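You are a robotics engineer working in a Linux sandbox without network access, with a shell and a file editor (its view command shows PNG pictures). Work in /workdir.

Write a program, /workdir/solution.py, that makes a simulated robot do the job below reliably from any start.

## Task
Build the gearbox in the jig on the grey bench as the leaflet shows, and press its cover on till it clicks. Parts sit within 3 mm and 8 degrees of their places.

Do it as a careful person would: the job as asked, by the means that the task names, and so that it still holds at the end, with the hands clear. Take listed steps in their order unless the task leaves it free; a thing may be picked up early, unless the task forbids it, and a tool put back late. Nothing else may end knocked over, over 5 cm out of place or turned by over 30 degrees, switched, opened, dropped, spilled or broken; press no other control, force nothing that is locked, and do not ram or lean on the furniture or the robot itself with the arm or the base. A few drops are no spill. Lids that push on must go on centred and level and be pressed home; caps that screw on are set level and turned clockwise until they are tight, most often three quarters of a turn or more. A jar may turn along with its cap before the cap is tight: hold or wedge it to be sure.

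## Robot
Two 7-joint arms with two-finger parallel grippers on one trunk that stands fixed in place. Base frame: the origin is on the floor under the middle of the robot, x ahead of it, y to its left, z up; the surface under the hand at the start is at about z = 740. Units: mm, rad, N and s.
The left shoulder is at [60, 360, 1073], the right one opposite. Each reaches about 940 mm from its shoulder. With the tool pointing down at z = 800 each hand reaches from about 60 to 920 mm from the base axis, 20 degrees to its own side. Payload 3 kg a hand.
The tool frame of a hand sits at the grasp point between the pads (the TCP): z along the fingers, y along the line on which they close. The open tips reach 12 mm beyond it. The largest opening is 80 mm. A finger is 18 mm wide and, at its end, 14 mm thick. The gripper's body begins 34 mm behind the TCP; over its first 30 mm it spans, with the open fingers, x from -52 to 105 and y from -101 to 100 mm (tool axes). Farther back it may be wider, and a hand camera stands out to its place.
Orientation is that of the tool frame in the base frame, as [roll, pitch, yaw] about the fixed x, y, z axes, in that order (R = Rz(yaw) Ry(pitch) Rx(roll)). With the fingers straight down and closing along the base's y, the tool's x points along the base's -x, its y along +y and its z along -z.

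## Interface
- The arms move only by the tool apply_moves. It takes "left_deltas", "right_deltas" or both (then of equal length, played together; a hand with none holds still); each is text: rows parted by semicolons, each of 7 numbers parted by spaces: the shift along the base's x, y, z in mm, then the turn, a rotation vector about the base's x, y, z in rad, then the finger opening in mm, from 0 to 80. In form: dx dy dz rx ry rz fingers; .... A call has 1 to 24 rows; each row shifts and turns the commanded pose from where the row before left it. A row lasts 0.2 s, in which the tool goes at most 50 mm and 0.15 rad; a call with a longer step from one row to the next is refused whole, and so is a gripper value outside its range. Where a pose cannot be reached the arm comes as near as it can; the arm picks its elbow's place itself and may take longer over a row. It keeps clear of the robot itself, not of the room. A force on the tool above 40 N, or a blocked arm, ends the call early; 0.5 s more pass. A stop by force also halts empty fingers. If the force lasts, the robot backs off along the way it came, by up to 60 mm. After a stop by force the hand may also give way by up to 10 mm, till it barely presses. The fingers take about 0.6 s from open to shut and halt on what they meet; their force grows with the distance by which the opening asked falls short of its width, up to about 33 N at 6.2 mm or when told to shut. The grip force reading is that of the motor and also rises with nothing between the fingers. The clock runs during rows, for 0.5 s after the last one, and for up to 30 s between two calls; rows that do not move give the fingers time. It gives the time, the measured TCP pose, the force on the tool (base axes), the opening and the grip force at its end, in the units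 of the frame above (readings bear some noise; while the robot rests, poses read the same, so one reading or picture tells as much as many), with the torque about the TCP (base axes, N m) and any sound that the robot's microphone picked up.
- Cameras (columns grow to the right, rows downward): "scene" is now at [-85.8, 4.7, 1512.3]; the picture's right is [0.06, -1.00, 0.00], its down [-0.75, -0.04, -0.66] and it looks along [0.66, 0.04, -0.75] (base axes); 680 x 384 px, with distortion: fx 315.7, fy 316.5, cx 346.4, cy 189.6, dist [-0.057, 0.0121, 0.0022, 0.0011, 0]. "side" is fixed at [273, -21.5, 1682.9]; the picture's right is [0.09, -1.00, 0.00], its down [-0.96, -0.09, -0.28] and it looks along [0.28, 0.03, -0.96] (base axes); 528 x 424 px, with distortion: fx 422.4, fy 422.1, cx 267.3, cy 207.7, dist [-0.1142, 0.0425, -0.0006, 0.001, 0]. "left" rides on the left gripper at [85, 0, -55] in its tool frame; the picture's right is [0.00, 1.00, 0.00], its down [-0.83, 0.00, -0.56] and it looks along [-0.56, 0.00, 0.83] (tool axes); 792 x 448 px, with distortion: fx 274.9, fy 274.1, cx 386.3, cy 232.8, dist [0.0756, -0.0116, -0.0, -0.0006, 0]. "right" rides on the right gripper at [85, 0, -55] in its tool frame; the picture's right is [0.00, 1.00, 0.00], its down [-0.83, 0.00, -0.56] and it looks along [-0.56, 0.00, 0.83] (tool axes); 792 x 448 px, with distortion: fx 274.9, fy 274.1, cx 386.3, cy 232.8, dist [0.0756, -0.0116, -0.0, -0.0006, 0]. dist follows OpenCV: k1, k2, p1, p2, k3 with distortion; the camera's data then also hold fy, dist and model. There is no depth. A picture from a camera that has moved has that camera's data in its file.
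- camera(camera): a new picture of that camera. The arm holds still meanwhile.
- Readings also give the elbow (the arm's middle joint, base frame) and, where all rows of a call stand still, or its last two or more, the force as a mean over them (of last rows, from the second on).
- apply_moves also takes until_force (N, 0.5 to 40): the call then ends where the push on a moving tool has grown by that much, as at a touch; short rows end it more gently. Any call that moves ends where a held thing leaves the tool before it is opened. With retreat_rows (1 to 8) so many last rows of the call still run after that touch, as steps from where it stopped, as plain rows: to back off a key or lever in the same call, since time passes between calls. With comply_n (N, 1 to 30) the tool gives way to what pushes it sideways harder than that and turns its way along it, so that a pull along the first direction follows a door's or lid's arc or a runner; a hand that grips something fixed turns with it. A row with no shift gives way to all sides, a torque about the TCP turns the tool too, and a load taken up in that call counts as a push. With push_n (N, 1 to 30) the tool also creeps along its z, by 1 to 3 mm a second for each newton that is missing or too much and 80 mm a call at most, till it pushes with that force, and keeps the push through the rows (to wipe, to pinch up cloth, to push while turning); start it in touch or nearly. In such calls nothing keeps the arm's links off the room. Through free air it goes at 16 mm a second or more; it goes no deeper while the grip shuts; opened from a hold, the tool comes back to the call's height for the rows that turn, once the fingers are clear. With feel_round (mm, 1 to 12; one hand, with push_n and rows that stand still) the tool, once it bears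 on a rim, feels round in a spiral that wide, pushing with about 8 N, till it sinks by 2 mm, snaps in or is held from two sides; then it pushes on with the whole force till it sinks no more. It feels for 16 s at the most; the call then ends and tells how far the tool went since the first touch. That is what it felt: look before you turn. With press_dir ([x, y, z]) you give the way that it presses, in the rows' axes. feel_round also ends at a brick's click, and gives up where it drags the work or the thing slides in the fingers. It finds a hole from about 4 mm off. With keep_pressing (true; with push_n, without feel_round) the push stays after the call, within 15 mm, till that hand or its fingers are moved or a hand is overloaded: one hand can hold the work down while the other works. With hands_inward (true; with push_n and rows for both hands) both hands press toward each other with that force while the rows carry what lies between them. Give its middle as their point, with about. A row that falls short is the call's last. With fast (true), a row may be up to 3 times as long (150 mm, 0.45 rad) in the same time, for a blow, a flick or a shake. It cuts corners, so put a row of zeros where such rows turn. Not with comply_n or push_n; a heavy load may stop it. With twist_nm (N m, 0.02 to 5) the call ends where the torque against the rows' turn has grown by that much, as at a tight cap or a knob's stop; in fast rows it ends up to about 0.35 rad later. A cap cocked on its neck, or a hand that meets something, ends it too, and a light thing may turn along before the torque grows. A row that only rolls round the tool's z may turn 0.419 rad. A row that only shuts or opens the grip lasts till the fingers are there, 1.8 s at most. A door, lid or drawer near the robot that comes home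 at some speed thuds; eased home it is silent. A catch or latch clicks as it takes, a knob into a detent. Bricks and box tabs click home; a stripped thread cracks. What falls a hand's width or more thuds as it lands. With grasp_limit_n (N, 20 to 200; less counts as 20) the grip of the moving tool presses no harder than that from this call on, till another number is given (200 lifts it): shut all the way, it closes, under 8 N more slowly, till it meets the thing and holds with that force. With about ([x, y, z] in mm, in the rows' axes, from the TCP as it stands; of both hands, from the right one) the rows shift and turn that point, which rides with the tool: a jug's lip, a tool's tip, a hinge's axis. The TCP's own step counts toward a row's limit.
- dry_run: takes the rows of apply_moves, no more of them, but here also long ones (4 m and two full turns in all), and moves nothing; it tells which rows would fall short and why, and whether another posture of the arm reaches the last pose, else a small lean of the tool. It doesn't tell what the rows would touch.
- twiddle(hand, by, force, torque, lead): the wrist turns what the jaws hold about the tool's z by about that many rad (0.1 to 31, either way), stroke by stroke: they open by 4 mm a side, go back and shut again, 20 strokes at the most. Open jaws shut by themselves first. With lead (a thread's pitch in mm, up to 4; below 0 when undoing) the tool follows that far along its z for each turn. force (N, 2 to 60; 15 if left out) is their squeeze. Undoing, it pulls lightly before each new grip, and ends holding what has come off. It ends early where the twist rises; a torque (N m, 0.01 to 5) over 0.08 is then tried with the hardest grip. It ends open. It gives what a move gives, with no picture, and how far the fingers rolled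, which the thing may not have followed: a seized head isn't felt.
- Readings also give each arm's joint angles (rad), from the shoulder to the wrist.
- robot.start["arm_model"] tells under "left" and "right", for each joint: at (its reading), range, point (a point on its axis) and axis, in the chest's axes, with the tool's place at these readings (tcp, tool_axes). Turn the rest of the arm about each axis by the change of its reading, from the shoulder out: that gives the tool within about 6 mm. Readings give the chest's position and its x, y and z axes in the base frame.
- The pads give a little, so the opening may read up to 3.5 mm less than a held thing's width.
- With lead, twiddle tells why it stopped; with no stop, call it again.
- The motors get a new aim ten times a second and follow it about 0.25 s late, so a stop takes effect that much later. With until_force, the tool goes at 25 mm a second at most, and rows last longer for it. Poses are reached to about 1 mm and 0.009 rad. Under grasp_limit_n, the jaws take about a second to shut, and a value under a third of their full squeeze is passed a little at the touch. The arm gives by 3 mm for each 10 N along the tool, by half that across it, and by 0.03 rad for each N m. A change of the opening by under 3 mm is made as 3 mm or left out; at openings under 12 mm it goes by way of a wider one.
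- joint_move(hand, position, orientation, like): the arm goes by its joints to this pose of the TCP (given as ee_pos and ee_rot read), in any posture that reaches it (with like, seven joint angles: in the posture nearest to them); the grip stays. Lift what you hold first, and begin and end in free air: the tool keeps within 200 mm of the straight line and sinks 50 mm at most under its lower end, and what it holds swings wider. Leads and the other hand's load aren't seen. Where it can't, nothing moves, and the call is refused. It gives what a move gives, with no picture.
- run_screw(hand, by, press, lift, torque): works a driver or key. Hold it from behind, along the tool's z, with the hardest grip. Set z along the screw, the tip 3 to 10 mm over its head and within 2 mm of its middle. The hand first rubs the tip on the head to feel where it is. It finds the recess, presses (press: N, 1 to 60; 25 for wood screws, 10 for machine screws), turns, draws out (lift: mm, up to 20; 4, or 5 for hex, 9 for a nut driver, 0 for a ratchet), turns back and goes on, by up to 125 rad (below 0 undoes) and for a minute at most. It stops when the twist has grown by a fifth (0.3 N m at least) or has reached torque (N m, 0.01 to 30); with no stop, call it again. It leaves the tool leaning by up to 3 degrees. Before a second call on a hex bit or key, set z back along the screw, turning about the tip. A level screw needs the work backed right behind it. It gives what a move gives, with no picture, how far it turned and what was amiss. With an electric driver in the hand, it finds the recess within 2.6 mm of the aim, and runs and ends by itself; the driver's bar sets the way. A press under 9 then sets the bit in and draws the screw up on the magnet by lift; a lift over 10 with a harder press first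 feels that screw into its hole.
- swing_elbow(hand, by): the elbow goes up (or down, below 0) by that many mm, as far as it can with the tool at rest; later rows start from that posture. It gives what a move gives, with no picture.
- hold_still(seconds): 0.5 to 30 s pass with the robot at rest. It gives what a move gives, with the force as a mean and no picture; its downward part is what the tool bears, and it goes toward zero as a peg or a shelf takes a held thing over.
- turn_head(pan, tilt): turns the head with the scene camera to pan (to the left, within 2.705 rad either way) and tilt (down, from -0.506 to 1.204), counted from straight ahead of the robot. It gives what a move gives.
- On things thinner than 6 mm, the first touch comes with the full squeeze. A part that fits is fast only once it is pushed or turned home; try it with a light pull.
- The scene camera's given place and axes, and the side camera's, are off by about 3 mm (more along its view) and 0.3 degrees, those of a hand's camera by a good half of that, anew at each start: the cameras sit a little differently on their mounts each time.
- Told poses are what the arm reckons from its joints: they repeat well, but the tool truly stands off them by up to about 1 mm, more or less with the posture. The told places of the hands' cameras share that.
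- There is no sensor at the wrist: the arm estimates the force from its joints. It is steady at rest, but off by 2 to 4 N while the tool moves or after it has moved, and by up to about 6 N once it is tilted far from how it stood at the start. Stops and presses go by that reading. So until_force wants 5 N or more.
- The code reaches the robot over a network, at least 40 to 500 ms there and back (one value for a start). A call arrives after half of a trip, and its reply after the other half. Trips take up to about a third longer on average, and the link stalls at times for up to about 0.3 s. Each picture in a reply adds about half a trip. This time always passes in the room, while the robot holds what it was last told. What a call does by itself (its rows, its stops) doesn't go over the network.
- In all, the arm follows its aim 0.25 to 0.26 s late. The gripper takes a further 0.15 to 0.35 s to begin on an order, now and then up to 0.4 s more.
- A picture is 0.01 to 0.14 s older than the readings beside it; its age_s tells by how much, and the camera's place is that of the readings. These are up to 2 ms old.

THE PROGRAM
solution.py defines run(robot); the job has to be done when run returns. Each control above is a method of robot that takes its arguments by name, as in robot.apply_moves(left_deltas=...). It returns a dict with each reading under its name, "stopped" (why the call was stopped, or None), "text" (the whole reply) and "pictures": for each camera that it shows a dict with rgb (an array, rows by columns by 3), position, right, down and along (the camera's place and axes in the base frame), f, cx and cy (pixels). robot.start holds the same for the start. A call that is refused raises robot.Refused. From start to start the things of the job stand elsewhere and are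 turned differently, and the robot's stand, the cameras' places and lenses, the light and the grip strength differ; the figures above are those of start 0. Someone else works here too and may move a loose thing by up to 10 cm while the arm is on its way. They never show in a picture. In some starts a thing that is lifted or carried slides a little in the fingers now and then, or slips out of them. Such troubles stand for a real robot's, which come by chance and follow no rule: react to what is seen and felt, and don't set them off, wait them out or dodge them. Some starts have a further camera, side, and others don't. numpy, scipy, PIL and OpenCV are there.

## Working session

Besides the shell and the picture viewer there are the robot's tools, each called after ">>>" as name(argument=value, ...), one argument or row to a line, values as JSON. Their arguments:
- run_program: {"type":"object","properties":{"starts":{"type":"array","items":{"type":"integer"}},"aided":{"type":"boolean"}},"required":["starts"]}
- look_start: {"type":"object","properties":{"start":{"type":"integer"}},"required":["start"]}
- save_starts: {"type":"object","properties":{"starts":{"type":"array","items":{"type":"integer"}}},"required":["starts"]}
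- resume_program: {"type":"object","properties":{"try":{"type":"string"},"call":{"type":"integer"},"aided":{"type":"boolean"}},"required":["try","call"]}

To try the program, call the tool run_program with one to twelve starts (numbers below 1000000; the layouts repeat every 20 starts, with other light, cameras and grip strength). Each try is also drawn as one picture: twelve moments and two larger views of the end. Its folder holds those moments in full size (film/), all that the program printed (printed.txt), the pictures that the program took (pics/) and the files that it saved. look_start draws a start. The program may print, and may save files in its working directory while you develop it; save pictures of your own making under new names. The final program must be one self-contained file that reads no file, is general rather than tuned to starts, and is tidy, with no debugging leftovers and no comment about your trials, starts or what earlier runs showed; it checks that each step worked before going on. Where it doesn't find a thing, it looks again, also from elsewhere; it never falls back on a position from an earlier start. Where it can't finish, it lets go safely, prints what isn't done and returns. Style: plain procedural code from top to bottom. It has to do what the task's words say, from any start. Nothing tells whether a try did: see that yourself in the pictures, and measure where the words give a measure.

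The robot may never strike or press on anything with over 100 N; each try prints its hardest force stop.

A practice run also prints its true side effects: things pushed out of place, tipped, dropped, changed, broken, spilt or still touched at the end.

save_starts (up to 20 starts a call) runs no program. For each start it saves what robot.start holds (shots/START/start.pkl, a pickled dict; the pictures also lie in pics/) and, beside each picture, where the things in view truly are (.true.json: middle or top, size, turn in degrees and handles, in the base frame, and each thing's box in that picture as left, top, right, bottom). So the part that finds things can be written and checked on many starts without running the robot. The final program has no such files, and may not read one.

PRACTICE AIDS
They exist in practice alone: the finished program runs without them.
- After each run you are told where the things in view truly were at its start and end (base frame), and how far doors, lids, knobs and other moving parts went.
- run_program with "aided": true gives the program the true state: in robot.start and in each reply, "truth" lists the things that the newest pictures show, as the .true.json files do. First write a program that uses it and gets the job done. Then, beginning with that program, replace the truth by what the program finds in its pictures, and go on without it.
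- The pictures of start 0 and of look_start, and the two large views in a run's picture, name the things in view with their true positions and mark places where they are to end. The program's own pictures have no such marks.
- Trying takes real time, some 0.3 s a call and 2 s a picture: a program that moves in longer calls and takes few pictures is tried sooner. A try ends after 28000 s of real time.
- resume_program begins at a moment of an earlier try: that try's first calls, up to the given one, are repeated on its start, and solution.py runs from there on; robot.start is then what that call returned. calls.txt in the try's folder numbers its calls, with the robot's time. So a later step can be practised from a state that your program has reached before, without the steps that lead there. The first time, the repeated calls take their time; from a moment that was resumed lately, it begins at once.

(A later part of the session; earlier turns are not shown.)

```bash
cd /workdir; cat dev/plan.py
```

```text
# ---------------------------------------------------------------- room for the hand

state = {}


SHOULDERS = {"left": np.array([60.0, 360.0, 1073.0]), "right": np.array([60.0, -360.0, 1073.0])}

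# Boxes round the gripper's body, its camera and the wrist in the tool's axes, each with the distance that it is to keep.
BODY = [((-31, 31), (-70, 70), (-105, -34), 5), ((-22, 22), (-101, 101), (-105, -34), 5),
        ((-53, -28), (-18, 18), (-78, -42), 5), ((31, 110), (-22, 22), (-80, -45), 5),
        ((-50, 50), (-50, 50), (-270, -105), 8)]


@lru_cache
def hand_boxes(narrow, wide):
    """Middles, half sizes and margins of the hand's boxes, the fingers' first, as they sweep between two openings."""
    finger = [((-9.2, 9.2), (narrow / 2, wide / 2 + 14), (-6, TIP), 0),
              ((-11, 11), (narrow / 2 + 4, wide / 2 + 28), (-34, -6), 1.5)]
    boxes = [(xs, side * np.array(ys), zs, margin) for xs, ys, zs, margin in finger for side in (1, -1)] + BODY
    spans = np.array([box[:3] for box in boxes], float)
    return spans.mean(axis=2), np.ptp(spans, axis=2) / 2, np.array([box[3] for box in boxes])


def bottoms(frame, gaps):
    """How low each of the hand's boxes reaches, with its margin."""
    middles, halves, margins = hand_boxes(*gaps)
    return carry(frame, middles)[:, 2] - halves @ np.abs(frame[2, :3]) - margins


def room(frame, gaps, pieces):
    """How many mm (5 at most) the hand has to spare at this pose, with the fingers anywhere between two openings."""
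    middles, halves, margins = hand_boxes(*gaps)
    least, bottom = 5.0, bottoms(frame, gaps).min()
    for piece in [bench_from(state["edge"])] + pieces:
        if least > -3 and piece["corners"][:, 2].max() + least > bottom:
            corners, normals = (piece["corners"] - frame[:3, 3]) @ frame[:3, :3], piece["planes"][:, :3] @ frame[:3, :3]
            if np.min(gaps_along(np.eye(3), corners, middles, halves) - margins) < least:
                axes = np.vstack([np.eye(3), normals, *np.cross(np.eye(3)[:, None], normals)])
                axes = unit(axes[np.linalg.norm(axes, axis=1) > 0.01])
                least = min(least, np.min(gaps_along(axes, corners, middles, halves) - margins))
    return least


def gaps_along(axes, corners, middles, halves):
    """For each box, the widest gap between it and the corners along any of the axes."""
    spans, centres, radii = corners @ axes.T, middles @ axes.T, halves @ np.abs(axes).T
    return (np.maximum(spans.min(axis=0) - centres, centres - spans.max(axis=0)) - radii).max(axis=1)


@lru_cache
def bench_from(edge):
    return block("", (edge, 2000), (-2000, 2000), (0, BENCH))


def bearing(hand, frame):
    return heading(frame[:3, 3] - SHOULDERS[hand])


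def wrist_angle(hand, frame):
    """How far the wrist is turned from the middle of its range at this pose, in degrees."""
    return (heading(frame[:3, 1]) - 90 - bearing(hand, frame) + 45 * np.sign(SHOULDERS[hand][1]) + 180) % 360 - 180


def strain(hand, frame):
    """0 for an easy pose, 1 where the arm's reach or the wrist's range ends."""
    x, y, z = carry(inverse(frame), SHOULDERS[hand])
    stretch = np.hypot(np.hypot(x, y) - 88, z + 207)
    return max(0.0, (stretch - 640) / 70, (abs(wrist_angle(hand, frame)) - 110) / 42)


def known_things(without=None):
    """The kit, the housing's walls and the parts where they were last seen."""
    pieces = placed(KIT + WALLS, state["housing"]) if "housing" in state else []
    for name, frame in state["parts"].items():
        if name != without:
            pieces += placed(MODELS[name], frame)
    return pieces


def obstacles(without=None):
    housing = placed(HOUSING, state["housing"]) if "housing" in state else []
    return state["leaflets"] + state["clutter"] + housing + known_things(without)


# ---------------------------------------------------------------- choosing a grip

def either_way(*angles):
    return [0] + [sign * angle for angle in angles for sign in (1, -1)]


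def grips(sites, width, tips, pitches=(0,), rolls=(0,), spins=(0,), slants=(0,), seats=False, cost=0):
    """A family of grips on a part, as frames of the tool in the part's axes.

    The fingers close along a site's y, and tips is where their ends lie from it. Pitches and rolls lean the tool on
    the part for good. Spins about a gear's axle, and slants, which the pads square as they close, lean it only while
    it takes the part. Only the grips that hold the part true to its axes are used to seat it.
    """
    found = []
    for site, tip, pitch, roll, twirl, slant, flip in product(sites, tips, pitches, rolls, spins, slants, (0, 180)):
        base = site @ turn("y", pitch) @ turn("x", roll)
        tail = shift(*tip) @ shift(z=TIP) @ turn("z", flip) @ DOWN
        lean = abs(pitch) / 12 * seats + abs(roll) / 6 + abs(twirl) / 24 + abs(slant) / 4
        found.append({"take": base @ turn("y", twirl) @ turn("x", slant) @ tail, "held": base @ tail, "seats": seats,
                      "width": width, "cost": cost + lean})
    return found


def gear_grips(middle, thickness, offset, heights, wheel, diameter):
    """Pinches on a gear's faces at these heights over its axle, and grips across its wheel."""
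    pinches = [grips([shift(y=middle)], thickness, [(offset, 0, height)], spins=either_way(12, 24),
                     slants=either_way(7, 14, 20), seats=True, cost=cost) for height, cost in zip(heights, (0, 4))]
    return sum(pinches, []) + grips([shift(y=wheel) @ ENDWISE], diameter, [(0, 0, -2)], ANY_PITCH, cost=2)


ENDWISE = turn("z", 90)
ANY_PITCH = range(-180, 180, 6)
END_TIPS = [(0, 0, -2), (6, 0, -1.5), (-6, 0, -1.5)]
GRIPS = {
    "motor": grips([shift(-2)], 20, [(0, 0, -2)], either_way(6), seats=True)
    + grips([shift(-2), shift(3), shift(-7)], 20, [(0, 0, -2), (0, 0, -0.7)], either_way(6, 12), seats=True, cost=2)
    + grips([shift(-2), shift(3), shift(-7)], 20, [(0, 0, -2), (0, 0, -0.7)], either_way(12, 24), either_way(12, 20))
    + grips([shift(-2), shift(3), shift(-7)], 20, [(0, 0, -2), (0, 0, -0.7)], ANY_PITCH, cost=3)
    + grips([shift(-2)], 19, [(0, 0, 1.5), (0, 0, 3.5)], either_way(12, 24), either_way(6, 12, 20), cost=12)
    + grips([shift(0.5) @ ENDWISE], 31, [(0, 0, -3.5), (6, 0, -2), (-6, 0, -2)], range(-180, 180, 12), cost=8)
    + grips([shift(0.5) @ ENDWISE], 31, [(0, 0, -3.5)], either_way(12, 24), cost=6),
    "crown gear": gear_grips(5.1, 2.2, 2, (3.6, 4.6), 5.1, 13.8),
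    "spur gear": gear_grips(-3.55, 2.3, 4.5, (2.7, 3.2), -3.55, 9.8),
    "cam gear": gear_grips(-1.5, 12.2, 2, (1.8,), -6.35, 11.7),
    "plunger": grips([shift(2)], 7.5, [(0, 0, -0.5)], either_way(6, 12, 24), slants=either_way(10), seats=True)
    + grips([ENDWISE], 30, END_TIPS + [(x, 0, -0.3) for x in either_way(3, 6)], ANY_PITCH, cost=2),
    "lever": grips([shift(2)], 6.4, [(0, 0, 0)], either_way(6, 12, 24), slants=either_way(10), seats=True)
    + grips([shift(5) @ ENDWISE], 27.1, END_TIPS, ANY_PITCH, cost=2)
    + sum((grips([shift(18.6, 0, 7.9) @ turn("y", -25) @ turn("z", skew) @ shift(-14.3) @ ENDWISE for skew in either_way(3, 6)],
                 28.6, [(side * (9.2 - depth), 0, -depth) for side in (1, -1)], range(-150, 151, 3), cost=26 - 14 * depth)
           for depth in (0.3, 0.8, 1.3)), [])
    + grips([shift(-2, 0, -2.9) @ turn("x", side) for side in (90, -90)], 13, [(0, 0, -2), (5, 0, -2), (-5, 0, -2)],
            either_way(6, 12, 24), cost=2),
    "cover": grips([shift(-3, 0, 1.5), shift(-20, 0, 1.5)], 24, [(0, 0, 0), (0, 0, 2)], either_way(6),
                   slants=either_way(6, 12), seats=True)
    + grips([shift(-18.85, 7.7, 5) @ ENDWISE], 72.1, [(11.4, 0, -3.5)], range(-45, 1, 9), cost=4)
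    + grips([shift(-18.85, -7.7, 5) @ ENDWISE], 72.1, [(-11.4, 0, -3.5)], range(0, 46, 9), cost=4),
}
# How far above its seat each part is let go at the least and at the most, in mm.
DROPS = {"motor": (5, 6), "crown gear": (4, 6), "spur gear": (4, 6), "cam gear": (4, 6), "plunger": (6, 9),
         "lever": (3, 6.5), "cover": (3, 5)}


def tightness(spare):
    """The cost of having only so many mm to spare."""
    return 2 * max(0.0, 2 - spare) + 6 * max(0.0, 1 - spare) if spare > 0.1 else np.inf


def way_to_take(frame, width, pieces):
    """The cost of coming to this pose with the fingers well open or only just open, and their openings shut and open."""
    ways = []
    for play in (3.5, 6):
        gaps = width, width + play
        spare = room(frame, gaps, pieces)
        if spare < 0.1:
            return min(ways + [(np.inf, gaps)])
        ways.append((6 - play + tightness(min(spare, room(frame @ shift(z=-12), gaps, pieces))), gaps))
    return min(ways)


def hand_cost(hand, frame):
    """The cost of the arm's strain at this pose, and of the failures that it has had there."""
    load = strain(hand, frame)
    doubt = sum(cost for other, pose, cost in state["doubts"]
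                if other == hand and np.all(np.abs(frame - pose)[:3] < [0.15, 0.15, 0.15, 8]))
    return 10 * load ** 2 + doubt if load < 1 else np.inf


def free_spots(name):
    """Two places with room all round for the part and the fingers: one near the jig, one by the bench's front edge."""
    size, pieces, spots = np.ptp(corners_of(MODELS[name]), axis=0).max(), obstacles(name), []
    for xs in (np.arange(state["edge"] + 130, 620, 10), [state["edge"] + 65]):
        grid = np.stack(np.meshgrid(xs, np.arange(-250, 251, 10), [BENCH + 2]), -1).reshape(-1, 3)
        clear = np.minimum(distances(grid, pieces), size / 2 + 70)
        spots.append(grid[np.argmax(clear - 0.05 * np.linalg.norm(grid - state["housing"][:3, 3], axis=1)), :2])
    return spots


TIPPY = ("motor", "plunger", "lever")
HALFWAY = 50


@lru_cache
def rests(name):
    """The poses in which the part may be let go over the bench, each with its cost.

    A part that lies upside down is turned over by way of a costly halfway pose.
    """
    rolls = either_way(4, 8, 16, 24)
    ways = [(roll, 0, abs(roll) / 2) for roll in rolls]
    if name == "lever":
        ways = [(roll, 25, abs(roll) / 2) for roll in either_way(3, 6)]
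    if name in ("lever", "plunger"):
        ways += [(side + roll, 0, HALFWAY + abs(roll) / 2) for side in (90, -90) for roll in rolls]
    if name == "motor":
        ways += [(0, -lean, lean / 2) for lean in (12, 24, 36)]
        ways += [(0, -90 - lean, HALFWAY + abs(lean) / 2) for lean in either_way(5, 10, 15)]
    frames = [(turn("y", pitch) @ turn("x", roll), cost) for roll, pitch, cost in ways]
    return [(shift(z=BENCH + 0.5 - lowest(MODELS[name], frame)) @ frame, cost) for frame, cost in frames]


def way_to_lay(name, hand, hold, spots, budget):
    """The cost of the best pose of the tool from which the part comes to lie free and well turned, and that pose.

    At the spot by the bench's edge only the fingers are over the bench, so the hand can lean further.
    """
    pieces, best = obstacles(name), (budget, None)
    seat_yaw = heading((state["housing"] @ SEATS[name])[:3, 0])
    for (spot, boxes, extra), (rest, cost) in product(zip(spots, (None, 4), (0, 8)), rests(name)):
        fall = max(0.0, BENCH + 0.5 - bottoms(rest @ hold["held"], hold["gaps"])[:boxes].min())
        for yaw in either_way(30, 60, 90, 120, 150) + [180]:
            total = cost + extra + fall + abs(yaw) / 45
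            if fall > (4.5 if name in TIPPY and cost < HALFWAY else 12) or total >= best[0]:
                break
            frame = shift(*spot, fall) @ turn("z", seat_yaw + yaw) @ rest @ hold["held"]
            total += hand_cost(hand, frame)
            wrist_clear = frame[2, 2] < -0.64 or carry(frame, (0, 0, -120))[0] < state["edge"]
            if total < best[0] and wrist_clear and room(frame, hold["gaps"], pieces) > 0.4:
                best = total, frame
    return best


def sideways_aim(name):
    """How far beside its seat a part is let go. The cam gear's wheel has to pass close beside the spur gear's."""
    if name == "cam gear" and "spur gear" in state["parts"]:
        return np.clip(difference(state["housing"] @ SEATS["spur gear"], state["parts"]["spur gear"])[1] - 0.3, -0.6, 0)
    return 0.15 if name == "spur gear" else 0.0


def way_to_seat(name, hand, hold):
    """The cost of the lowest pose of the tool from which the part can drop into its seat, and that pose."""
    pieces, (least, most) = obstacles(name), DROPS[name]
    for drop in np.arange(least, most + 0.1, 0.5):
        frame = state["housing"] @ shift(0, sideways_aim(name), drop) @ SEATS[name] @ hold["held"]
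        if hand_cost(hand, frame) < np.inf and room(frame, hold["gaps"], pieces) > 0.5:
            return hand_cost(hand, frame) + drop - least, frame
    return np.inf, None


def surroundings(name):
    """The obstacles round the part. A gear in the rack tells best where the rack's posts are."""
    errors = state["parts"][name][:3, 3] - carry(state["housing"], RACK_SLOTS)
    error = errors[np.argmin(np.linalg.norm(errors, axis=1))]
    return placed(obstacles(name), shift(*error * (np.linalg.norm(error) < 3)))


def choose(name, preferred, may_seat):
    """The best plan for bringing the part to its seat, or else to a free spot from which that can be done."""
    frame, pieces, spots = state["parts"][name], surroundings(name), free_spots(name)
    best = {"cost": np.inf}
    for seats, hold in product((True, False) if may_seat else (False,), sorted(GRIPS[name], key=lambda hold: hold["cost"])):
        take = frame @ hold["take"]
        cost = hold["cost"] + (0 if seats else 15) + 4 * (1 + take[2, 2])
        if cost >= best["cost"] or take[2, 2] > -0.6 or (seats and not hold["seats"]):
            continue
        extra, gaps = way_to_take(take, hold["width"], pieces)
        cost, hold = cost + extra, dict(hold, gaps=gaps)
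        for hand in SHOULDERS:
            so_far = cost + hand_cost(hand, take) + (hand != preferred)
            if so_far < best["cost"]:
                rest, put = (way_to_seat(name, hand, hold) if seats
                             else way_to_lay(name, hand, hold, spots, best["cost"] - so_far))
                if put is not None and so_far + rest < best["cost"]:
                    best = dict(hold, cost=so_far + rest, hand=hand, take=take, put=put, seats=seats)
    return best if best["cost"] < np.inf else None


def choose_nudge(name):
    """The hand, and the start and end of the stroke of its shut fingers, that best push the part into the open."""
    points, pieces, best = carry(state["parts"][name], corners_of(MODELS[name])), obstacles(name), (np.inf, None)
    top = points[:, 2].max()
    for course, depth in product(range(0, 360, 15), (2, 3.5, 5.5)):
        way = turn("z", course)[:3, 0]
        clear = [np.min(distances(points + far * way, pieces)) for far in (3, 10, 25)]
        caught = points[points[:, 2] > top - depth]
        behind = np.min((caught - caught.mean(axis=0)) @ way) - 11.5
        for hand, flip, aside in product(SHOULDERS, (0, 180), (0, 9, -9)) if min(clear) > -1.5 else ():
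            start, end = (shift(*caught.mean(axis=0)[:2], top - depth + TIP) @ turn("z", course)
                          @ shift(behind + far, aside) @ turn("z", flip) @ DOWN for far in (0, 28))
            cost = hand_cost(hand, start) - min(clear[-1], 20) / 2 - 2 * depth + abs(aside) / 5
            if cost < best[0] and min(room(start + share * (end - start), (0, 0), pieces) for share in (0, 0.5, 1)) > 0.6:
                best = cost, (hand, start, end)
    return best[1]
```

```bash
cd /workdir; cat dev/task.py
```

```text
# ---------------------------------------------------------------- knowing where things are

SURVEYS = ((560, 0), (630, 45), (440, -30))


def middle_of(name, frame):
    corners = corners_of(MODELS[name])
    return carry(frame, (corners.min(axis=0) + corners.max(axis=0)) / 2)


def yaw_of(frame):
    """The turn of a tool pose about the upright, as upright() counts it."""
    return heading(frame[:3, 1]) - 90


def housing_yaw(hand):
    """The turn at which the hand works along the housing."""
    along = heading(state["housing"][:3, 0])
    return min(along, along + 180, key=lambda yaw: abs(wrist_angle(hand, upright(*state["housing"][:3, 3], yaw))))


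def candidates(name, views):
    """The poses at which a survey may show the part, best first, leaving out what is known to be something else."""
    others = state["leaflets"] + [piece for piece in known_things(name) if piece["colour"] not in ("tan", "black")]
    found = find_part(name, views, WORK_MIDDLE, WORK_REACH, known_things(name))
    return [frame for frame, share in found
            if share > 0.3 and distances(middle_of(name, frame), others) > 2 and frame[0, 3] > state["edge"]]


def get_ready():
    """Calibrates the hands' cameras and finds the leaflets, the jig and the parts."""
    for hand, side in (("left", 1), ("right", -1)):
        go(hand, upright(400, side * 420, 1000))
    for hand, side in (("left", 1), ("right", -1)):
        for y in (420, 340, 480):
            if go(hand, upright(400, side * y, 850)) and calibrate(hand) > 0.4:
                break
        park(hand)
    head_view = look_from_head(-0.15, 0.8)
    state["edge"] = find_bench_edge(head_view)
    for x, offset in SURVEYS:
        views = survey(x, offset)
        state["leaflets"] = [piece for frame in find_leaflets(head_view, views) for piece in placed(LEAFLET, frame @ shift(-3))]
        housing, share = find_kit(views)
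        if share > 0.2:
            break
    else:
        return False
    state.update(jig=housing, housing=housing)
    for name in reversed(MODELS):
        for frame in candidates(name, views)[:1]:
            state["parts"][name] = frame
    state["clutter"] = find_clutter(views, obstacles())
    return True


def in_housing(name):
    return name in state["parts"] and distances(
        middle_of(name, state["parts"][name]), placed(HOUSING, state["housing"])) < 12


def fit_housing(hand, views):
    """Notes where this hand sees the open housing. The parts in it keep their places in it."""
    before = state["housing"]
    around = placed(JIG, before) + [piece for name, frame in state["parts"].items() for piece in placed(MODELS[name], frame)]
    frame, share = fit(HOUSING, before, views, (3, 3, 3, 0.05, 0.05, 1), around=around, spacing=1)
    if share < 0.4 or np.any(np.abs(difference(state["jig"], frame)[:3]) > (6, 6, 3)):
        return False
    for name in list(filter(in_housing, MODELS)):
        state["parts"][name] = frame @ inverse(before) @ state["parts"][name]
    state.update(housing=frame, measured_by=hand)
    return True


def measure_housing(name, hand):
    """Measures the housing, which has some play in the jig, with the hand that is to put the part into it."""
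    if state["measured_by"] != hand:
        views = look_round(hand, (state["housing"] @ SEATS[name])[:3, 3], housing_yaw(hand))
        if len(views) > 1:
            fit_housing(hand, views)


def look_at(name, hand, yaw):
    """Looks closely where the part is thought to be. Notes its pose, or forgets it if the part isn't there."""
    model = MODELS[name]
    for _ in range(3):
        views = look_round(hand, middle_of(name, state["parts"][name]), yaw)
        if len(views) < 2:
            break
        if in_housing(name) and not in_housing("cover"):
            fit_housing(hand, views)
        guess, known = state["parts"][name], known_things(name)
        spot = middle_of(name, guess)
        tilt = 0.3 if lies_flat(name, spot, known) else 4
        frame = fit(model, guess, views, (3, 3, 3, 2 * tilt, 2 * tilt, 8), (6, 4, 2.5), known)[0]
        frame, share = fit(model, frame, views, (2, 2, 2, tilt, tilt, 4), (3, 2, 2), known, 0.4)
        frame, share = completed(name, frame, share, views, known)
        found = [(frame, share + 0.05)]
        if share < 0.8:
            reach = np.ptp(corners_of(model), axis=0).max() / 2 + 40
            found += find_part(name, views, spot[:2], (reach, reach), known)
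        frame, share = max(found, key=lambda result: result[1] - np.linalg.norm(middle_of(name, result[0]) - spot) / 400)
        note(name, hand, views, found, guess)
        if share < (0.42 if name == "motor" else 0.52):
            break
        state["parts"][name] = frame
        state["clutter"] = [piece for piece in state["clutter"] if distances(middle_of(name, frame), [piece]) > 0]
        if np.linalg.norm(middle_of(name, frame) - spot) < 15:
            return True
    del state["parts"][name]
    return False


def nearer_hand(frame):
    return "left" if frame[1, 3] > 0 else "right"


def search(name):
    """Looks for the part all over the bench."""
    for x, offset in SURVEYS:
        for frame in candidates(name, survey(x, offset))[:3]:
            state["parts"][name] = frame
            if look_at(name, nearer_hand(frame), 0):
                return True
    return False


def seated(name, leniency=1.0):
    """Whether the part was last seen, or put, well within the tolerance of its seat."""
    error = difference(state["housing"] @ SEATS[name], state["parts"][name]) / leniency
    turned = np.degrees(np.linalg.norm(error[3:]))
    return np.linalg.norm(error[:3]) < (3 if name == "cover" else 2) and turned < (8 if name == "lever" else 5.5)


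# ---------------------------------------------------------------- handling the parts

def reachable_plan(name, preferred):
    for _ in range(8):
        plan = choose(name, preferred, not (name == "cover" and in_housing(name)))
        if plan is None:
            break
        use(plan["hand"])
        short = [plan[key] for key in ("take", "put") if not in_reach(plan["hand"], plan[key])]
        if not short:
            return plan
        state["doubts"] += [(plan["hand"], frame, np.inf) for frame in short]
    return None


def in_hand(name, hand, held):
    """How far the part is seen from where it should be before the hand (mm), and how well it is seen."""
    frame = tool(hand) @ held
    view, known = look(hand), known_things(name)
    seen, share = fit(MODELS[name], frame, [view], (1.5, 0.3, 1.5, 0.3, 0.3, 0.3), around=known, spacing=0.4)
    note_hand(name, hand, view, frame, seen, share)
    if len(outline(MODELS[name], frame, view, known, 1)[0]) < TELLING_OUTLINE:
        return 0.0, 1.0
    sight = unit(middle_of(name, frame) - view["camera"][:3, 3])
    return np.linalg.norm(np.cross(middle_of(name, seen) - middle_of(name, frame), sight)), share


def sits_true(name, plan, held):
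    """Whether the part sits in the fingers well enough for where it is to go."""
    return in_hand(name, plan["hand"], held)[0] < plan["slack"] or not plan["seats"]


def take(name, plan):
    """Grips and lifts the part. Returns its frame in the tool's axes, or None if the hand is empty."""
    hand, (width, wide) = plan["hand"], plan["gaps"]
    hover = plan["take"] @ shift(z=-16)
    grip(hand, wide)
    if not travel(hand, hover):
        return None
    off, share = in_hand(name, hand, inverse(tool(hand)) @ state["parts"][name])
    if share < 0.2 or off > 2:
        return None
    if not (go(hand, plan["take"], until_force=10) and settle(hand, np.eye(4), plan["take"], (0.45, 0.25, 0.3))):
        go(hand, hover, pace=8)
        return None
    grip(hand, max(0.0, width - (4 if name in ("motor", "cover") else 3)))
    miss = difference(plan["take"], tool(hand))
    held = shift(-miss[0], 0, -miss[2]) @ inverse(plan["held"])
    if holding(hand, width) and sits_true(name, plan, held):
        go(hand, shift(z=18) @ tool(hand), pace=6)
        if holding(hand, width):
            return held
    let_go(hand, wide)
    return None


def let_go(hand, gap):
    grip(hand, gap)
    go(hand, shift(z=18) @ tool(hand), pace=8)


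def feel_for_bay(hand, held):
    """Feels the motor into its bay, which is barely longer. The end wall stops it higher up than the cradle does."""
    seat, along = state["housing"] @ SEATS["motor"], -0.1
    for _ in range(8):
        if not settle(hand, held, seat @ shift(along, 0, 11.5), (0.2, 0.4, 0.5)):
            return
        go(hand, shift(z=-7) @ state["aim"][hand], until_force=5, pace=1.5)
        height = difference(seat, tool(hand) @ held)[2]
        if height < 6.2:
            return
        along += 0.4 if height > 8.6 else -0.4
        go(hand, shift(z=11.5 - height) @ tool(hand), pace=4)


def lower_to_seat(name, hand, held, goal):
    if name == "motor":
        feel_for_bay(hand, held)
    elif go(hand, goal @ inverse(held), until_force=8):
        settle(hand, held, goal, (0.4, 0.2, 0.5))
        if name == "cover":
            go(hand, shift(z=-6) @ tool(hand), until_force=5)


def put(name, plan, held):
    """Carries the part to its place, lowers it and lets go.

    A part that has slid in the fingers is laid aside. Where the way is barred, it goes back to where it lay.
    """
    hand, (width, wide) = plan["hand"], plan["gaps"]
    goal = plan["put"] @ inverse(plan["held"])
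    if travel(hand, shift(z=12) @ goal @ inverse(held), name):
        if not sits_true(name, plan, held):
            aside = way_to_lay(name, hand, plan, free_spots(name), np.inf)[1]
            if aside is not None:
                return put(name, dict(plan, put=aside, seats=False), held)
        if plan["seats"]:
            lower_to_seat(name, hand, held, goal)
        else:
            go(hand, goal @ inverse(held), until_force=8)
    elif holding(hand, width) and travel(hand, shift(z=12) @ plan["take"], name):
        go(hand, plan["take"], until_force=5)
    frame = tool(hand) @ held
    if plan["seats"] and np.linalg.norm(frame[:3, 3] - goal[:3, 3]) < 8:
        frame = state["housing"] @ SEATS[name]
    state["parts"][name] = shift(z=min(0.0, RIM - frame[2, 3])) @ frame
    let_go(hand, wide)


def nudge(name):
    """Pushes a part that can't be gripped toward the open. Returns whether there was a way to try."""
    stroke = choose_nudge(name)
    if stroke is None:
        return False
    hand, start, end = stroke
    state["doubts"].append((hand, start, 5))
    use(hand)
    grip(hand, 0)
    if travel(hand, shift(z=15) @ start) and go(hand, start, until_force=6):
        go(hand, end, until_force=6)
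        state["parts"][name] = shift(*(tool(hand) - start)[:3, 3] / 2) @ state["parts"][name]
    go(hand, shift(z=20) @ tool(hand), pace=8)
    return True


def bring(name, done):
    """Moves the part toward its seat, by way of a free spot where need be, till a close look finds that done."""
    hand = state["hand"]
    for attempt in range(14):
        if name not in state["parts"] and not search(name):
            return False
        plan = None if done(name) else reachable_plan(name, hand)
        if plan:
            hand = plan["hand"]
            if plan["seats"] and not in_housing(name):
                measure_housing(name, hand)
        elif not in_housing(name):
            hand = nearer_hand(state["parts"][name])
        if not look_at(name, hand, yaw_of(plan["take"]) if plan else housing_yaw(hand)):
            continue
        if done(name):
            state["measured_by"] = None
            return True
        plan = reachable_plan(name, hand)
        note_plan(name, plan)
        if plan is None:
            if done is seated and seated(name, 1.45):
                return True
            if nudge(name):
                continue
            return False
        if plan["hand"] == hand and (state["measured_by"] == hand or not plan["seats"]):
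            state["doubts"].append((hand, plan["take"], 1.5))
            plan["slack"] = (0.9 if "gear" in name else 1.2) + attempt / 8
            held = take(name, plan)
            if held is not None:
                put(name, plan, held)
        hand = plan["hand"]
    return False


def clicked():
    return "snap" in state["sounds"] or "click" in state["sounds"]


def press_cover():
    """Presses the middle of the cover with the shut fingers. Returns whether it was heard to snap home."""
    hand = state["hand"]
    above = upright(*carry(state["parts"]["cover"], (-3, 0, TIP + 16)), housing_yaw(hand))
    grip(hand, 0)
    if not travel(hand, above):
        return False
    state["sounds"] = ""
    go(hand, shift(z=-12) @ above, until_force=5)
    note_press(hand, 5)
    for force in (15, 25, 30):
        if not clicked():
            play(hand, [[0] * 7] * 6, push_n=force)
            note_press(hand, force)
    go(hand, shift(z=20) @ above)
    return clicked()


def build():
    """Does the job. Returns what is left undone, if anything."""
    if not get_ready():
        return "the jig was not found"
    inner = [name for name in MODELS if name != "cover"]
    for names in (inner + list(MODELS), MODELS, MODELS):
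        for name in names:
            if not bring(name, seated):
                return "the %s is not in its place" % name
        if press_cover():
            return None
        if not bring("cover", lambda name: not in_housing(name)):
            break
    return "the cover has not clicked"


def run(robot):
    state.clear()
    state.update(robot=robot, readings=robot.start, gap={"left": 80.0, "right": 80.0}, mount={}, parts={}, leaflets=[],
                 edge=100, clutter=[], doubts=[], measured_by=None, hand="left", sounds="", random=np.random.default_rng(0))
    state["aim"] = {hand: tool(hand) for hand in SHOULDERS}
    try:
        undone = build()
    except robot.Refused as refusal:
        undone = "the robot refused a move (%s)" % refusal
    for hand in SHOULDERS:
        if state["readings"][hand + "_finger_force"] > 5 and opening(hand) > 0.5:
            go(hand, shift(z=BENCH - tool(hand)[2, 3]) @ tool(hand), until_force=5)
            let_go(hand, min(80.0, opening(hand) + 8))
        park(hand)
    print("Not finished: " + undone + "." if undone else "The gearbox is built and its cover has clicked.")
```

```bash
cd /workdir; cat dev/motion.py; cat dev/find.py
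```

```text
# ---------------------------------------------------------------- moving

PARKING = {"left": (400, 500, 1000), "right": (330, -600, 950)}


def tool(hand):
    frame = shift(*state["readings"][hand + "_ee_pos"])
    frame[:3, :3] = Rotation.from_euler("xyz", state["readings"][hand + "_ee_rot"]).as_matrix()
    return frame


def opening(hand):
    return state["readings"][hand + "_finger_gap"]


def gaps_of(hand):
    return (round(opening(hand)),) * 2


def push_on(hand):
    return np.linalg.norm(state["readings"][hand + "_wrist_force"])


def holding(hand, width):
    return state["readings"][hand + "_finger_force"] > 5 and max(0.5, width - 3.7) < opening(hand) < width + 1


def upright(x, y, z, yaw=0.0):
    return shift(x, y, z) @ turn("z", yaw) @ DOWN


def steps(start, end, pace):
    """The straight way from start to end in equal steps: their count, and the shift and turn of each."""
    travel = end[:3, 3] - start[:3, 3]
    twist = Rotation.from_matrix(end[:3, :3] @ start[:3, :3].T).as_rotvec()
    count = int(max(1, np.ceil(np.linalg.norm(travel) / pace), np.ceil(np.linalg.norm(twist) / 0.14)))
    return count, travel / count, twist / count


def deltas(hand, rows):
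    return {hand + "_deltas": "; ".join(" ".join("%.5f" % value for value in row) for row in rows)}


def play(hand, rows, **options):
    for first in range(0, len(rows), 24):
        state["readings"] = state["robot"].apply_moves(**deltas(hand, rows[first:first + 24]), **options)
        state["sounds"] += str(state["readings"].get("heard") or "")
        if state["readings"]["stopped"]:
            return False
    return True


def go(hand, *frames, pace=40.0, **options):
    """Moves through the frames in straight lines. Returns whether the hand got there unhindered."""
    rows, start, gap = [], state["aim"][hand], state["gap"][hand]
    if np.any(np.abs(difference(start, tool(hand))) > [1.5] * 3 + [0.015] * 3):
        start = tool(hand)
    for frame in frames:
        count, travel, twist = steps(start, frame, pace)
        rows += [[*travel, *twist, gap]] * count + [[0] * 6 + [gap]]
        start = frame
    arrived = play(hand, rows, **options) and np.all(np.abs(difference(start, tool(hand))) < [4] * 3 + [0.04] * 3)
    state["aim"][hand] = start if arrived else tool(hand)
    return arrived


def grip(hand, gap):
    state["gap"][hand] = gap
    play(hand, [[0] * 6 + [gap]] * 2)
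    return opening(hand)


def settle(hand, held, goal, within):
    """Brings held (a frame in the tool's axes) to goal, to within so many mm along the goal's axes.

    The joints move in small steps, so slightly different aims are tried till one lands well.
    """
    bias = np.zeros(6)
    for attempt in range(40):
        dither = state["random"].uniform(-1, 1, 6) * [0.2, 0.2, 0.2, 0.005, 0.005, 0.005] * (attempt > 0)
        if not go(hand, nudged(goal, bias + dither) @ inverse(held), pace=8) or push_on(hand) > 10:
            return False
        error = difference(goal, tool(hand) @ held)
        if np.all(np.abs(error[:3]) <= np.array(within) * (1 + attempt / np.array([25, 25, 10]))):
            return True
        bias = np.clip(bias - error / (attempt + 3), *np.outer([-1, 1], [1.5, 1.5, 0.7] + [0.015] * 3))
    return False


def swing(hand, start, end):
    """Frames on the way from start to end, such that the wrist turns within its range and a leaning tool is righted."""
    first, last = wrist_angle(hand, start), wrist_angle(hand, end)
    far = abs(last - first + bearing(hand, end) - bearing(hand, start)) > 100
    frames = []
    for share in np.linspace(0, 1, 4)[[start[2, 2] > -0.87, far, far, end[2, 2] > -0.87]]:
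        frame = shift(*(start[:3, 3] + share * (end[:3, 3] - start[:3, 3]))) @ DOWN
        frames.append(frame @ turn("z", wrist_angle(hand, frame) - first - share * (last - first)))
    return frames + [end]


def way_room(hand, frames, pieces):
    """The least room that the hand has on its way through the frames."""
    least, start = 5.0, tool(hand)
    for frame in frames:
        count, travel, twist = steps(start, frame, 20)
        for k in range(1, count + 1):
            between = spin(k * twist) @ start
            between[:3, 3] = start[:3, 3] + k * travel
            least = min(least, room(between, gaps_of(hand), pieces))
        start = frame
    return least


def travel(hand, goal, without=None):
    """Goes to goal over the things on the bench, drawing back from tall ones where it has to."""
    start, pieces, ways = tool(hand), obstacles(without), []
    for back, height in ((0, 800), (0, 840), (50, 840), (100, 860), (170, 880)):
        up, over = (shift(z=max(0.0, height - frame[2, 3])) @ frame for frame in (start, goal))
        frames = [up, shift(-back) @ up] + swing(hand, shift(-back) @ up, shift(-back) @ over) + [over, goal]
        frames = [frame for frame, last in zip(frames, [start] + frames) if np.abs(frame - last).max() > 1e-6]
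        ways.append((way_room(hand, frames, pieces), frames))
        if ways[-1][0] >= min(5.0, room(goal, gaps_of(hand), pieces)) - 0.5:
            break
    least, frames = max(ways, key=lambda way: way[0])
    return least > -2 and go(hand, *frames)


def in_reach(hand, goal):
    rows, start = [], tool(hand)
    for frame in swing(hand, start, shift(z=50) @ goal) + [goal]:
        count, travel, twist = steps(start, frame, 40)
        rows.append([*count * travel, *count * twist, state["gap"][hand]])
        start = frame
    return "short" not in state["robot"].dry_run(**deltas(hand, rows))["text"]


def park(hand):
    """Takes the hand aside. An arm that has wound itself up gets its first posture back there."""
    joints = hand + "_joint angles"
    home = state["robot"].start[joints]
    if travel(hand, upright(*PARKING[hand])) and abs(state["readings"][joints][2] - home[2]) < 1.2:
        return
    go(hand, shift(z=max(0.0, 900 - tool(hand)[2, 3])) @ tool(hand))
    with suppress(state["robot"].Refused):
        state["readings"] = state["robot"].joint_move(
            hand=hand, position=list(PARKING[hand]), orientation=[np.pi, 0, np.pi], like=list(home))
        state["aim"][hand] = tool(hand)


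def use(hand):
    """Clears the work area of the other hand."""
    state["hand"] = hand
    for other, place in PARKING.items():
        if other != hand and np.linalg.norm(tool(other)[:3, 3] - place) > 10:
            park(other)


# ---------------------------------------------------------------- looking

def take_picture(camera):
    return state["robot"].camera(camera=camera)["pictures"][camera]


def look(hand):
    return make_view(take_picture(hand), tool(hand) @ state["mount"][hand], placed(fingers(opening(hand)), tool(hand)))


def look_from_head(pan, tilt):
    state["readings"] = state["robot"].turn_head(pan=pan, tilt=tilt)
    picture = take_picture("scene")
    camera = shift(*picture["position"])
    camera[:3, :3] = np.transpose([picture["right"], picture["down"], picture["along"]])
    return make_view(picture, camera)


def calibrate(hand):
    shots = []
    for gap in (25, 80):
        grip(hand, gap)
        shots.append((take_picture(hand), opening(hand)))
    state["mount"][hand], share = fit_mount(shots)
    return share


def survey(x, offset):
    """Pictures of the whole work area from both hands."""
    views = []
    for hand, side in (("left", 1), ("right", -1)):
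        use(hand)
        grip(hand, 80)
        for frame in [shift(x, side * (y + offset), 890) @ turn("y", 15) @ DOWN for y in (400, 280, 160, 40)] + [
                upright(x - 40, side * 130, 900)]:
            if travel(hand, frame):
                views.append(look(hand))
    return views


def viewpoints(hand, spot, yaw):
    """Three poses from which the hand sees the spot closely, turned as nearly to yaw as there is room for."""
    pieces = obstacles()
    choices = sorted((abs(twist) / 30 + back / 20 + rise / 15, twist, back, rise)
                     for twist in range(-150, 181, 30) for back in range(0, 126, 25) for rise in (0, 25))
    for _, twist, back, rise in choices:
        place = shift(*spot[:2], max(spot[2], BENCH + 12) + 35 + rise) @ turn("z", yaw + twist)
        frames = [place @ shift(x - back, y) @ DOWN for x, y in ((0, -40), (0, 40), (15, 0), (40, 0), (65, 0))]
        usable = list(takewhile(lambda frame: strain(hand, frame) < 1 and room(frame, (80, 80), pieces) > 3, frames))
        if len(usable) > 2:
            return usable[:2] + usable[-1:]
    return []


def look_round(hand, spot, yaw):
    use(hand)
    grip(hand, 80)
    return [look(hand) for frame in viewpoints(hand, spot, yaw) if travel(hand, frame)]


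# ---------------------------------------------------------------- finding things

# Lowest and highest brightness, red over green, blue over green and saturation, counted against the bench's grey.
COLOUR_RANGES = {"blue": ((0.2, 0, 1.3, 0), (2, 0.9, 99, 1)), "green": ((0.2, 0, 0, 0), (2, 0.72, 0.85, 1)),
                 "yellow": ((0.3, 1.1, 0, 0), (2, 1.55, 0.5, 1)), "orange": ((0.3, 1.7, 0, 0), (2, 99, 0.8, 1)),
                 "white": ((1.25, 0.9, 0.9, 0), (9, 1.1, 1.1, 1)), "black": ((0, 0.8, 0.8, 0), (0.52, 1.2, 1.25, 1)),
                 "any": ((0.2, 0, 0, 0.35), (2, 99, 99, 1))}

# The ways in which each part may lie, as turns about its x and y.
POSTURES = {"motor": [(0, 0), (0, -90), (0, 22), (0, -22), (45, 0), (-45, 0), (90, 0)],
            "crown gear": [(20.5, 0), (0, 0), (-58, 0)],
            "spur gear": [(0, 0), (-18.5, 0), (38, 0)],
            "cam gear": [(0, 0), (-11, 0), (65, 0)],
            "plunger": [(0, 0), (84, 0), (-84, 0), (117, 0), (-117, 0), (180, 0)],
            "lever": [(0, 25), (0, 0), (0, 50), (55, 15), (-55, 15), (90, 0), (-90, 0), (180, -15)],
            "cover": [(0, 0), (30, 0), (-30, 0)]}

WORK_MIDDLE, WORK_REACH = np.array([580, 0]), np.array([310, 450])


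def colour_marks(view, colour, known):
    """2 on pixels of this colour, 0 on those that the fingers or known things of this colour cover, else 1."""
    light = view["rgb"] / np.median(view["rgb"], axis=(0, 1)) + 1e-3
    traits = np.dstack([light.mean(axis=2), light[..., 0] / light[..., 1], light[..., 2] / light[..., 1],
                        np.ptp(light, axis=2) / light.max(axis=2)])
    marks = 1 + cv2.inRange(traits, *COLOUR_RANGES[colour]) // 255
    for piece in view["blockers"] + [piece for piece in known if colour in (piece["colour"], "any")]:
        ring = cv2.convexHull(project(view, piece["corners"]).round().astype(np.int32))
        cv2.fillConvexPoly(marks, ring, 0)
        cv2.polylines(marks, [ring], True, 0, 5)
    return marks


def blobs(colour, views, middle, reach, step, known):
    """Clouds of points just above the bench that have this colour in most views that show them."""
    lines = [np.arange(-half, half, step) + centre for centre, half in zip(middle, reach)]
    grid = np.stack(np.meshgrid(*lines, np.arange(BENCH + 2, RIM + 6, 3), indexing="ij"), -1).astype(np.float32)
    flat = grid.reshape(len(grid), -1, 3)
    seen, votes = np.zeros((2, *flat.shape[:2]), np.uint8)
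    for view in views:
        marks = cv2.dilate(colour_marks(view, colour, known), np.ones((3, 3), np.uint8))
        found = cv2.remap(marks, project(view, flat).astype(np.float32), None, cv2.INTER_NEAREST)
        seen += found > 0
        votes += found > 1
    labels, _ = ndimage.label(((votes >= 2) & (votes >= 0.7 * seen)).reshape(grid.shape[:3]), np.ones((3, 3, 3)))
    return [grid[box][labels[box] == index + 1].astype(float) for index, box in enumerate(ndimage.find_objects(labels))]


def long_axis(cloud):
    return np.linalg.eigh(np.cov(cloud[:, :2].T, bias=True))[1][:, -1]


def best_views(views, point, count):
    """The nearest views that show the point."""
    eyes = [view["camera"][:3, 3] for view in views]
    showing = [(np.linalg.norm(point - eye), index) for index, (view, eye) in enumerate(zip(views, eyes))
               if in_picture(view, project(view, point), 15) and first_hits(view["blockers"], eye, [point - eye])[0] < 0]
    return [views[index] for _, index in sorted(showing)[:count]]


def find_leaflets(head_view, views):
    """The frames of the two leaflets: where a bright sheet of their size best stands out from the bench."""
    rim = [(0, y, 5) for y in np.linspace(-195, 195, 14)] + [(x, y, 5 + 2 * x) for y in (-210, 210) for x in (10, 20, 30)]
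    inward = np.array([(2.7, 0, 5.4)] * 14 + [(0, 6, 0)] * 3 + [(0, -6, 0)] * 3)
    feet = np.stack(np.meshgrid(np.arange(600, 1050, 5), np.arange(-950, 700, 8), [BENCH]), -1).reshape(-1, 1, 3)
    yaws, scores = np.arange(-24, 25, 2), []
    for yaw in yaws:
        inner, outer = (sample(colour_map(head_view, "paper"), project(head_view, feet + carry(turn("z", yaw), rim + step)))
                        for step in (inward, -inward))
        scores.append(np.clip(inner - outer, -10, 25).mean(axis=1) * (outer.min(axis=1) > 0))
    scores, frames = np.array(scores), []
    for _ in range(2):
        which, where = np.unravel_index(np.argmax(scores), scores.shape)
        guess = shift(*feet[where, 0]) @ turn("z", yaws[which])
        if scores.max() > 10:
            frames.append(fit(LEAFLET, guess, [head_view] + views, (10, 10, 0.1, 0.1, 0.1, 3), (5, 3, 2), spacing=8)[0])
        scores[:, np.abs(feet[:, 0, 1] - guess[1, 3]) < 400] = 0
    return frames


def find_bench_edge(head_view):
    """The x of the bench's front edge: the first place, coming from the jig, where the picture turns dark."""
    xs = np.arange(470, 100, -2)
    grid = np.stack(np.meshgrid(xs, np.arange(-150, 151, 10), [BENCH]), -1)[:, :, 0]
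    light = np.median(sample(colour_map(head_view, "white"), project(head_view, grid)), axis=0)
    return xs[np.argmax(np.r_[light[:-1] < 0.7 * np.median(light[:20]), True])]


def find_kit(views):
    """The frame of the jig with its holders, and how well it fits."""
    results = [(None, 0.0)]
    for cloud in blobs("orange", views, WORK_MIDDLE, WORK_REACH, 3, []):
        middle, along = cloud.mean(axis=0), long_axis(cloud)
        lengths = (cloud[:, :2] - middle[:2]) @ along
        if 90 < np.ptp(lengths) < 150:
            for way in (along, -along):
                guess = shift(*middle[:2] + along * (lengths.min() + lengths.max()) / 2, RIM) @ turn("z", heading(way))
                results.append(fit(KIT + HOUSING, guess, views, (9, 9, 0.1, 0.1, 0.1, 5), (10, 8, 5, 3, 2), spacing=5))
    return max(results, key=lambda result: result[1])


def find_clutter(views, known):
    """Upright prisms round the other colourful things on the bench."""
    clouds = [cloud for cloud in blobs("any", views, WORK_MIDDLE, WORK_REACH + 100, 4, known)
              if len(cloud) > 50 and np.median(distances(cloud, known)) > 20]
    return [solid("", np.vstack([cloud * [1, 1, 0] + [x, y, z] for x, y in product((-2, 2), repeat=2)
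                                 for z in (BENCH, BENCH + 38)])) for cloud in clouds]


def shows_tabs(view, frame):
    """Whether the motor's two brass tabs stand out from its blue cap on the top side of this frame."""
    grid = np.stack(np.meshgrid([-14.2, -13.5, -12.8], np.arange(-5.5, 5.6, 0.5), [7.6]), -1)[:, :, 0]
    red, _, blue = sample(view["rgb"].astype(np.float32), project(view, carry(frame, grid))).T
    brass = (red - blue) / (red + blue + 1)
    return np.max(np.minimum(brass[:, :6].max(axis=1), brass[:, -6:].max(axis=1)) - brass[:, 9:14].mean(axis=1)) > 0.2


def completed(name, frame, share, views, around):
    """Settles the turn that a part's outline tells little about. Returns the frame and how well it fits.

    A gear's x is set level, the motor's z goes by its tabs, and the plunger is tried in each way that it can rest.
    """
    if "gear" in name:
        return frame @ spin([0, np.arctan2(frame[2, 0], frame[2, 2]), 0]), share
    if name == "motor":
        sights = unit(np.array([view["camera"][:3, 3] - frame[:3, 3] for view in views]))
        facing = max(frame, frame @ turn("x", 180), key=lambda side: np.max(sights @ side[:3, 2]))
        return facing if any(shows_tabs(view, facing) for view in views) else facing @ turn("x", 180), share
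    if name == "plunger":
        level = frame @ spin([-np.arctan2(frame[2, 1], frame[2, 2]), 0, 0])
        results = [fit(MODELS[name], level @ turn("x", roll), views, (2, 2, 2, 0.02, 4, 4), (3, 2), around, 0.4)
                   for roll, _ in POSTURES[name]]
        cradled = frame[2, 3] > BENCH + 10
        return max(results, key=lambda result: result[1] + 0.06 * (cradled and result[0][2, 2] > 0.9))
    return frame, share


def possible(model, frame, around):
    """Whether a part could lie like this, without being sunk into the bench or into other things."""
    sunk = distances(carry(frame, corners_of(model)), around) < -1.5
    return lowest(model, frame) > BENCH - 4 and sunk.mean() < 0.1


def lies_flat(name, middle, around):
    """The motor, whose grey outline tells little on the bench, can only rest on a flat face where nothing props it up."""
    return name == "motor" and distances(middle, around) > 17


def pose_in(name, cloud, views, around):
    """The part's pose that best explains a cloud of its colour, and how well it does."""
    model = MODELS[name]
    coloured = corners_of([piece for piece in model if piece["colour"] == model[0]["colour"]])
    centre, middle = ((points.min(axis=0) + points.max(axis=0)) / 2 for points in (coloured, cloud))
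    views = best_views(views, middle, 3)
    if len(views) < 2:
        return None, 0.0
    wide = 4 * views[0]["f"] / np.linalg.norm(middle - views[0]["camera"][:3, 3])
    tilt = 0.3 if lies_flat(name, middle, around) else 8
    rough = []
    for roll, pitch in POSTURES[name][:2 if tilt < 1 else None]:
        for yaw in heading(long_axis(cloud)) + np.arange(0, 360, 180 if name == "cover" else 30):
            guess = shift(*middle) @ turn("z", yaw) @ turn("y", pitch) @ turn("x", roll) @ shift(*-centre)
            height = lowest(model, guess) - BENCH
            for sink in (0, height) if 2 < abs(height) < 12 else (0,):
                rough.append(fit(model, shift(z=-sink) @ guess, views, (5, 5, 5, tilt, tilt, 20),
                                 (wide, wide, wide / 2, 3), around, 1.5))
    rough.sort(key=lambda result: -result[1])
    results = [fit(model, frame, views, (3, 3, 3, tilt, tilt, 10), (4, 3, 2, 2), around) for frame, _ in rough[:5]]
    results = [result for result in results if possible(model, result[0], around)]
    return completed(name, *max(results, key=lambda result: result[1]), views, around) if results else (None, 0.0)


def find_part(name, views, middle, reach, known):
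    """The poses, best first, at which the views may show the part within reach of middle, each with how well it fits."""
    model = MODELS[name]
    size = np.ptp(corners_of(model), axis=0).max()
    step = 1.0 if max(reach) < 100 else 2.0
    results = []
    for cloud in blobs(model[0]["colour"], views, middle, reach, step, known):
        extent = np.ptp(cloud[:, :2], axis=0).max()
        if len(cloud) * step ** 2 > 60 and size / 4 < extent < 1.2 * size + 16:
            results.append(pose_in(name, cloud, views, known))
    return sorted((result for result in results if result[1] > 0), key=lambda result: -result[1])
```

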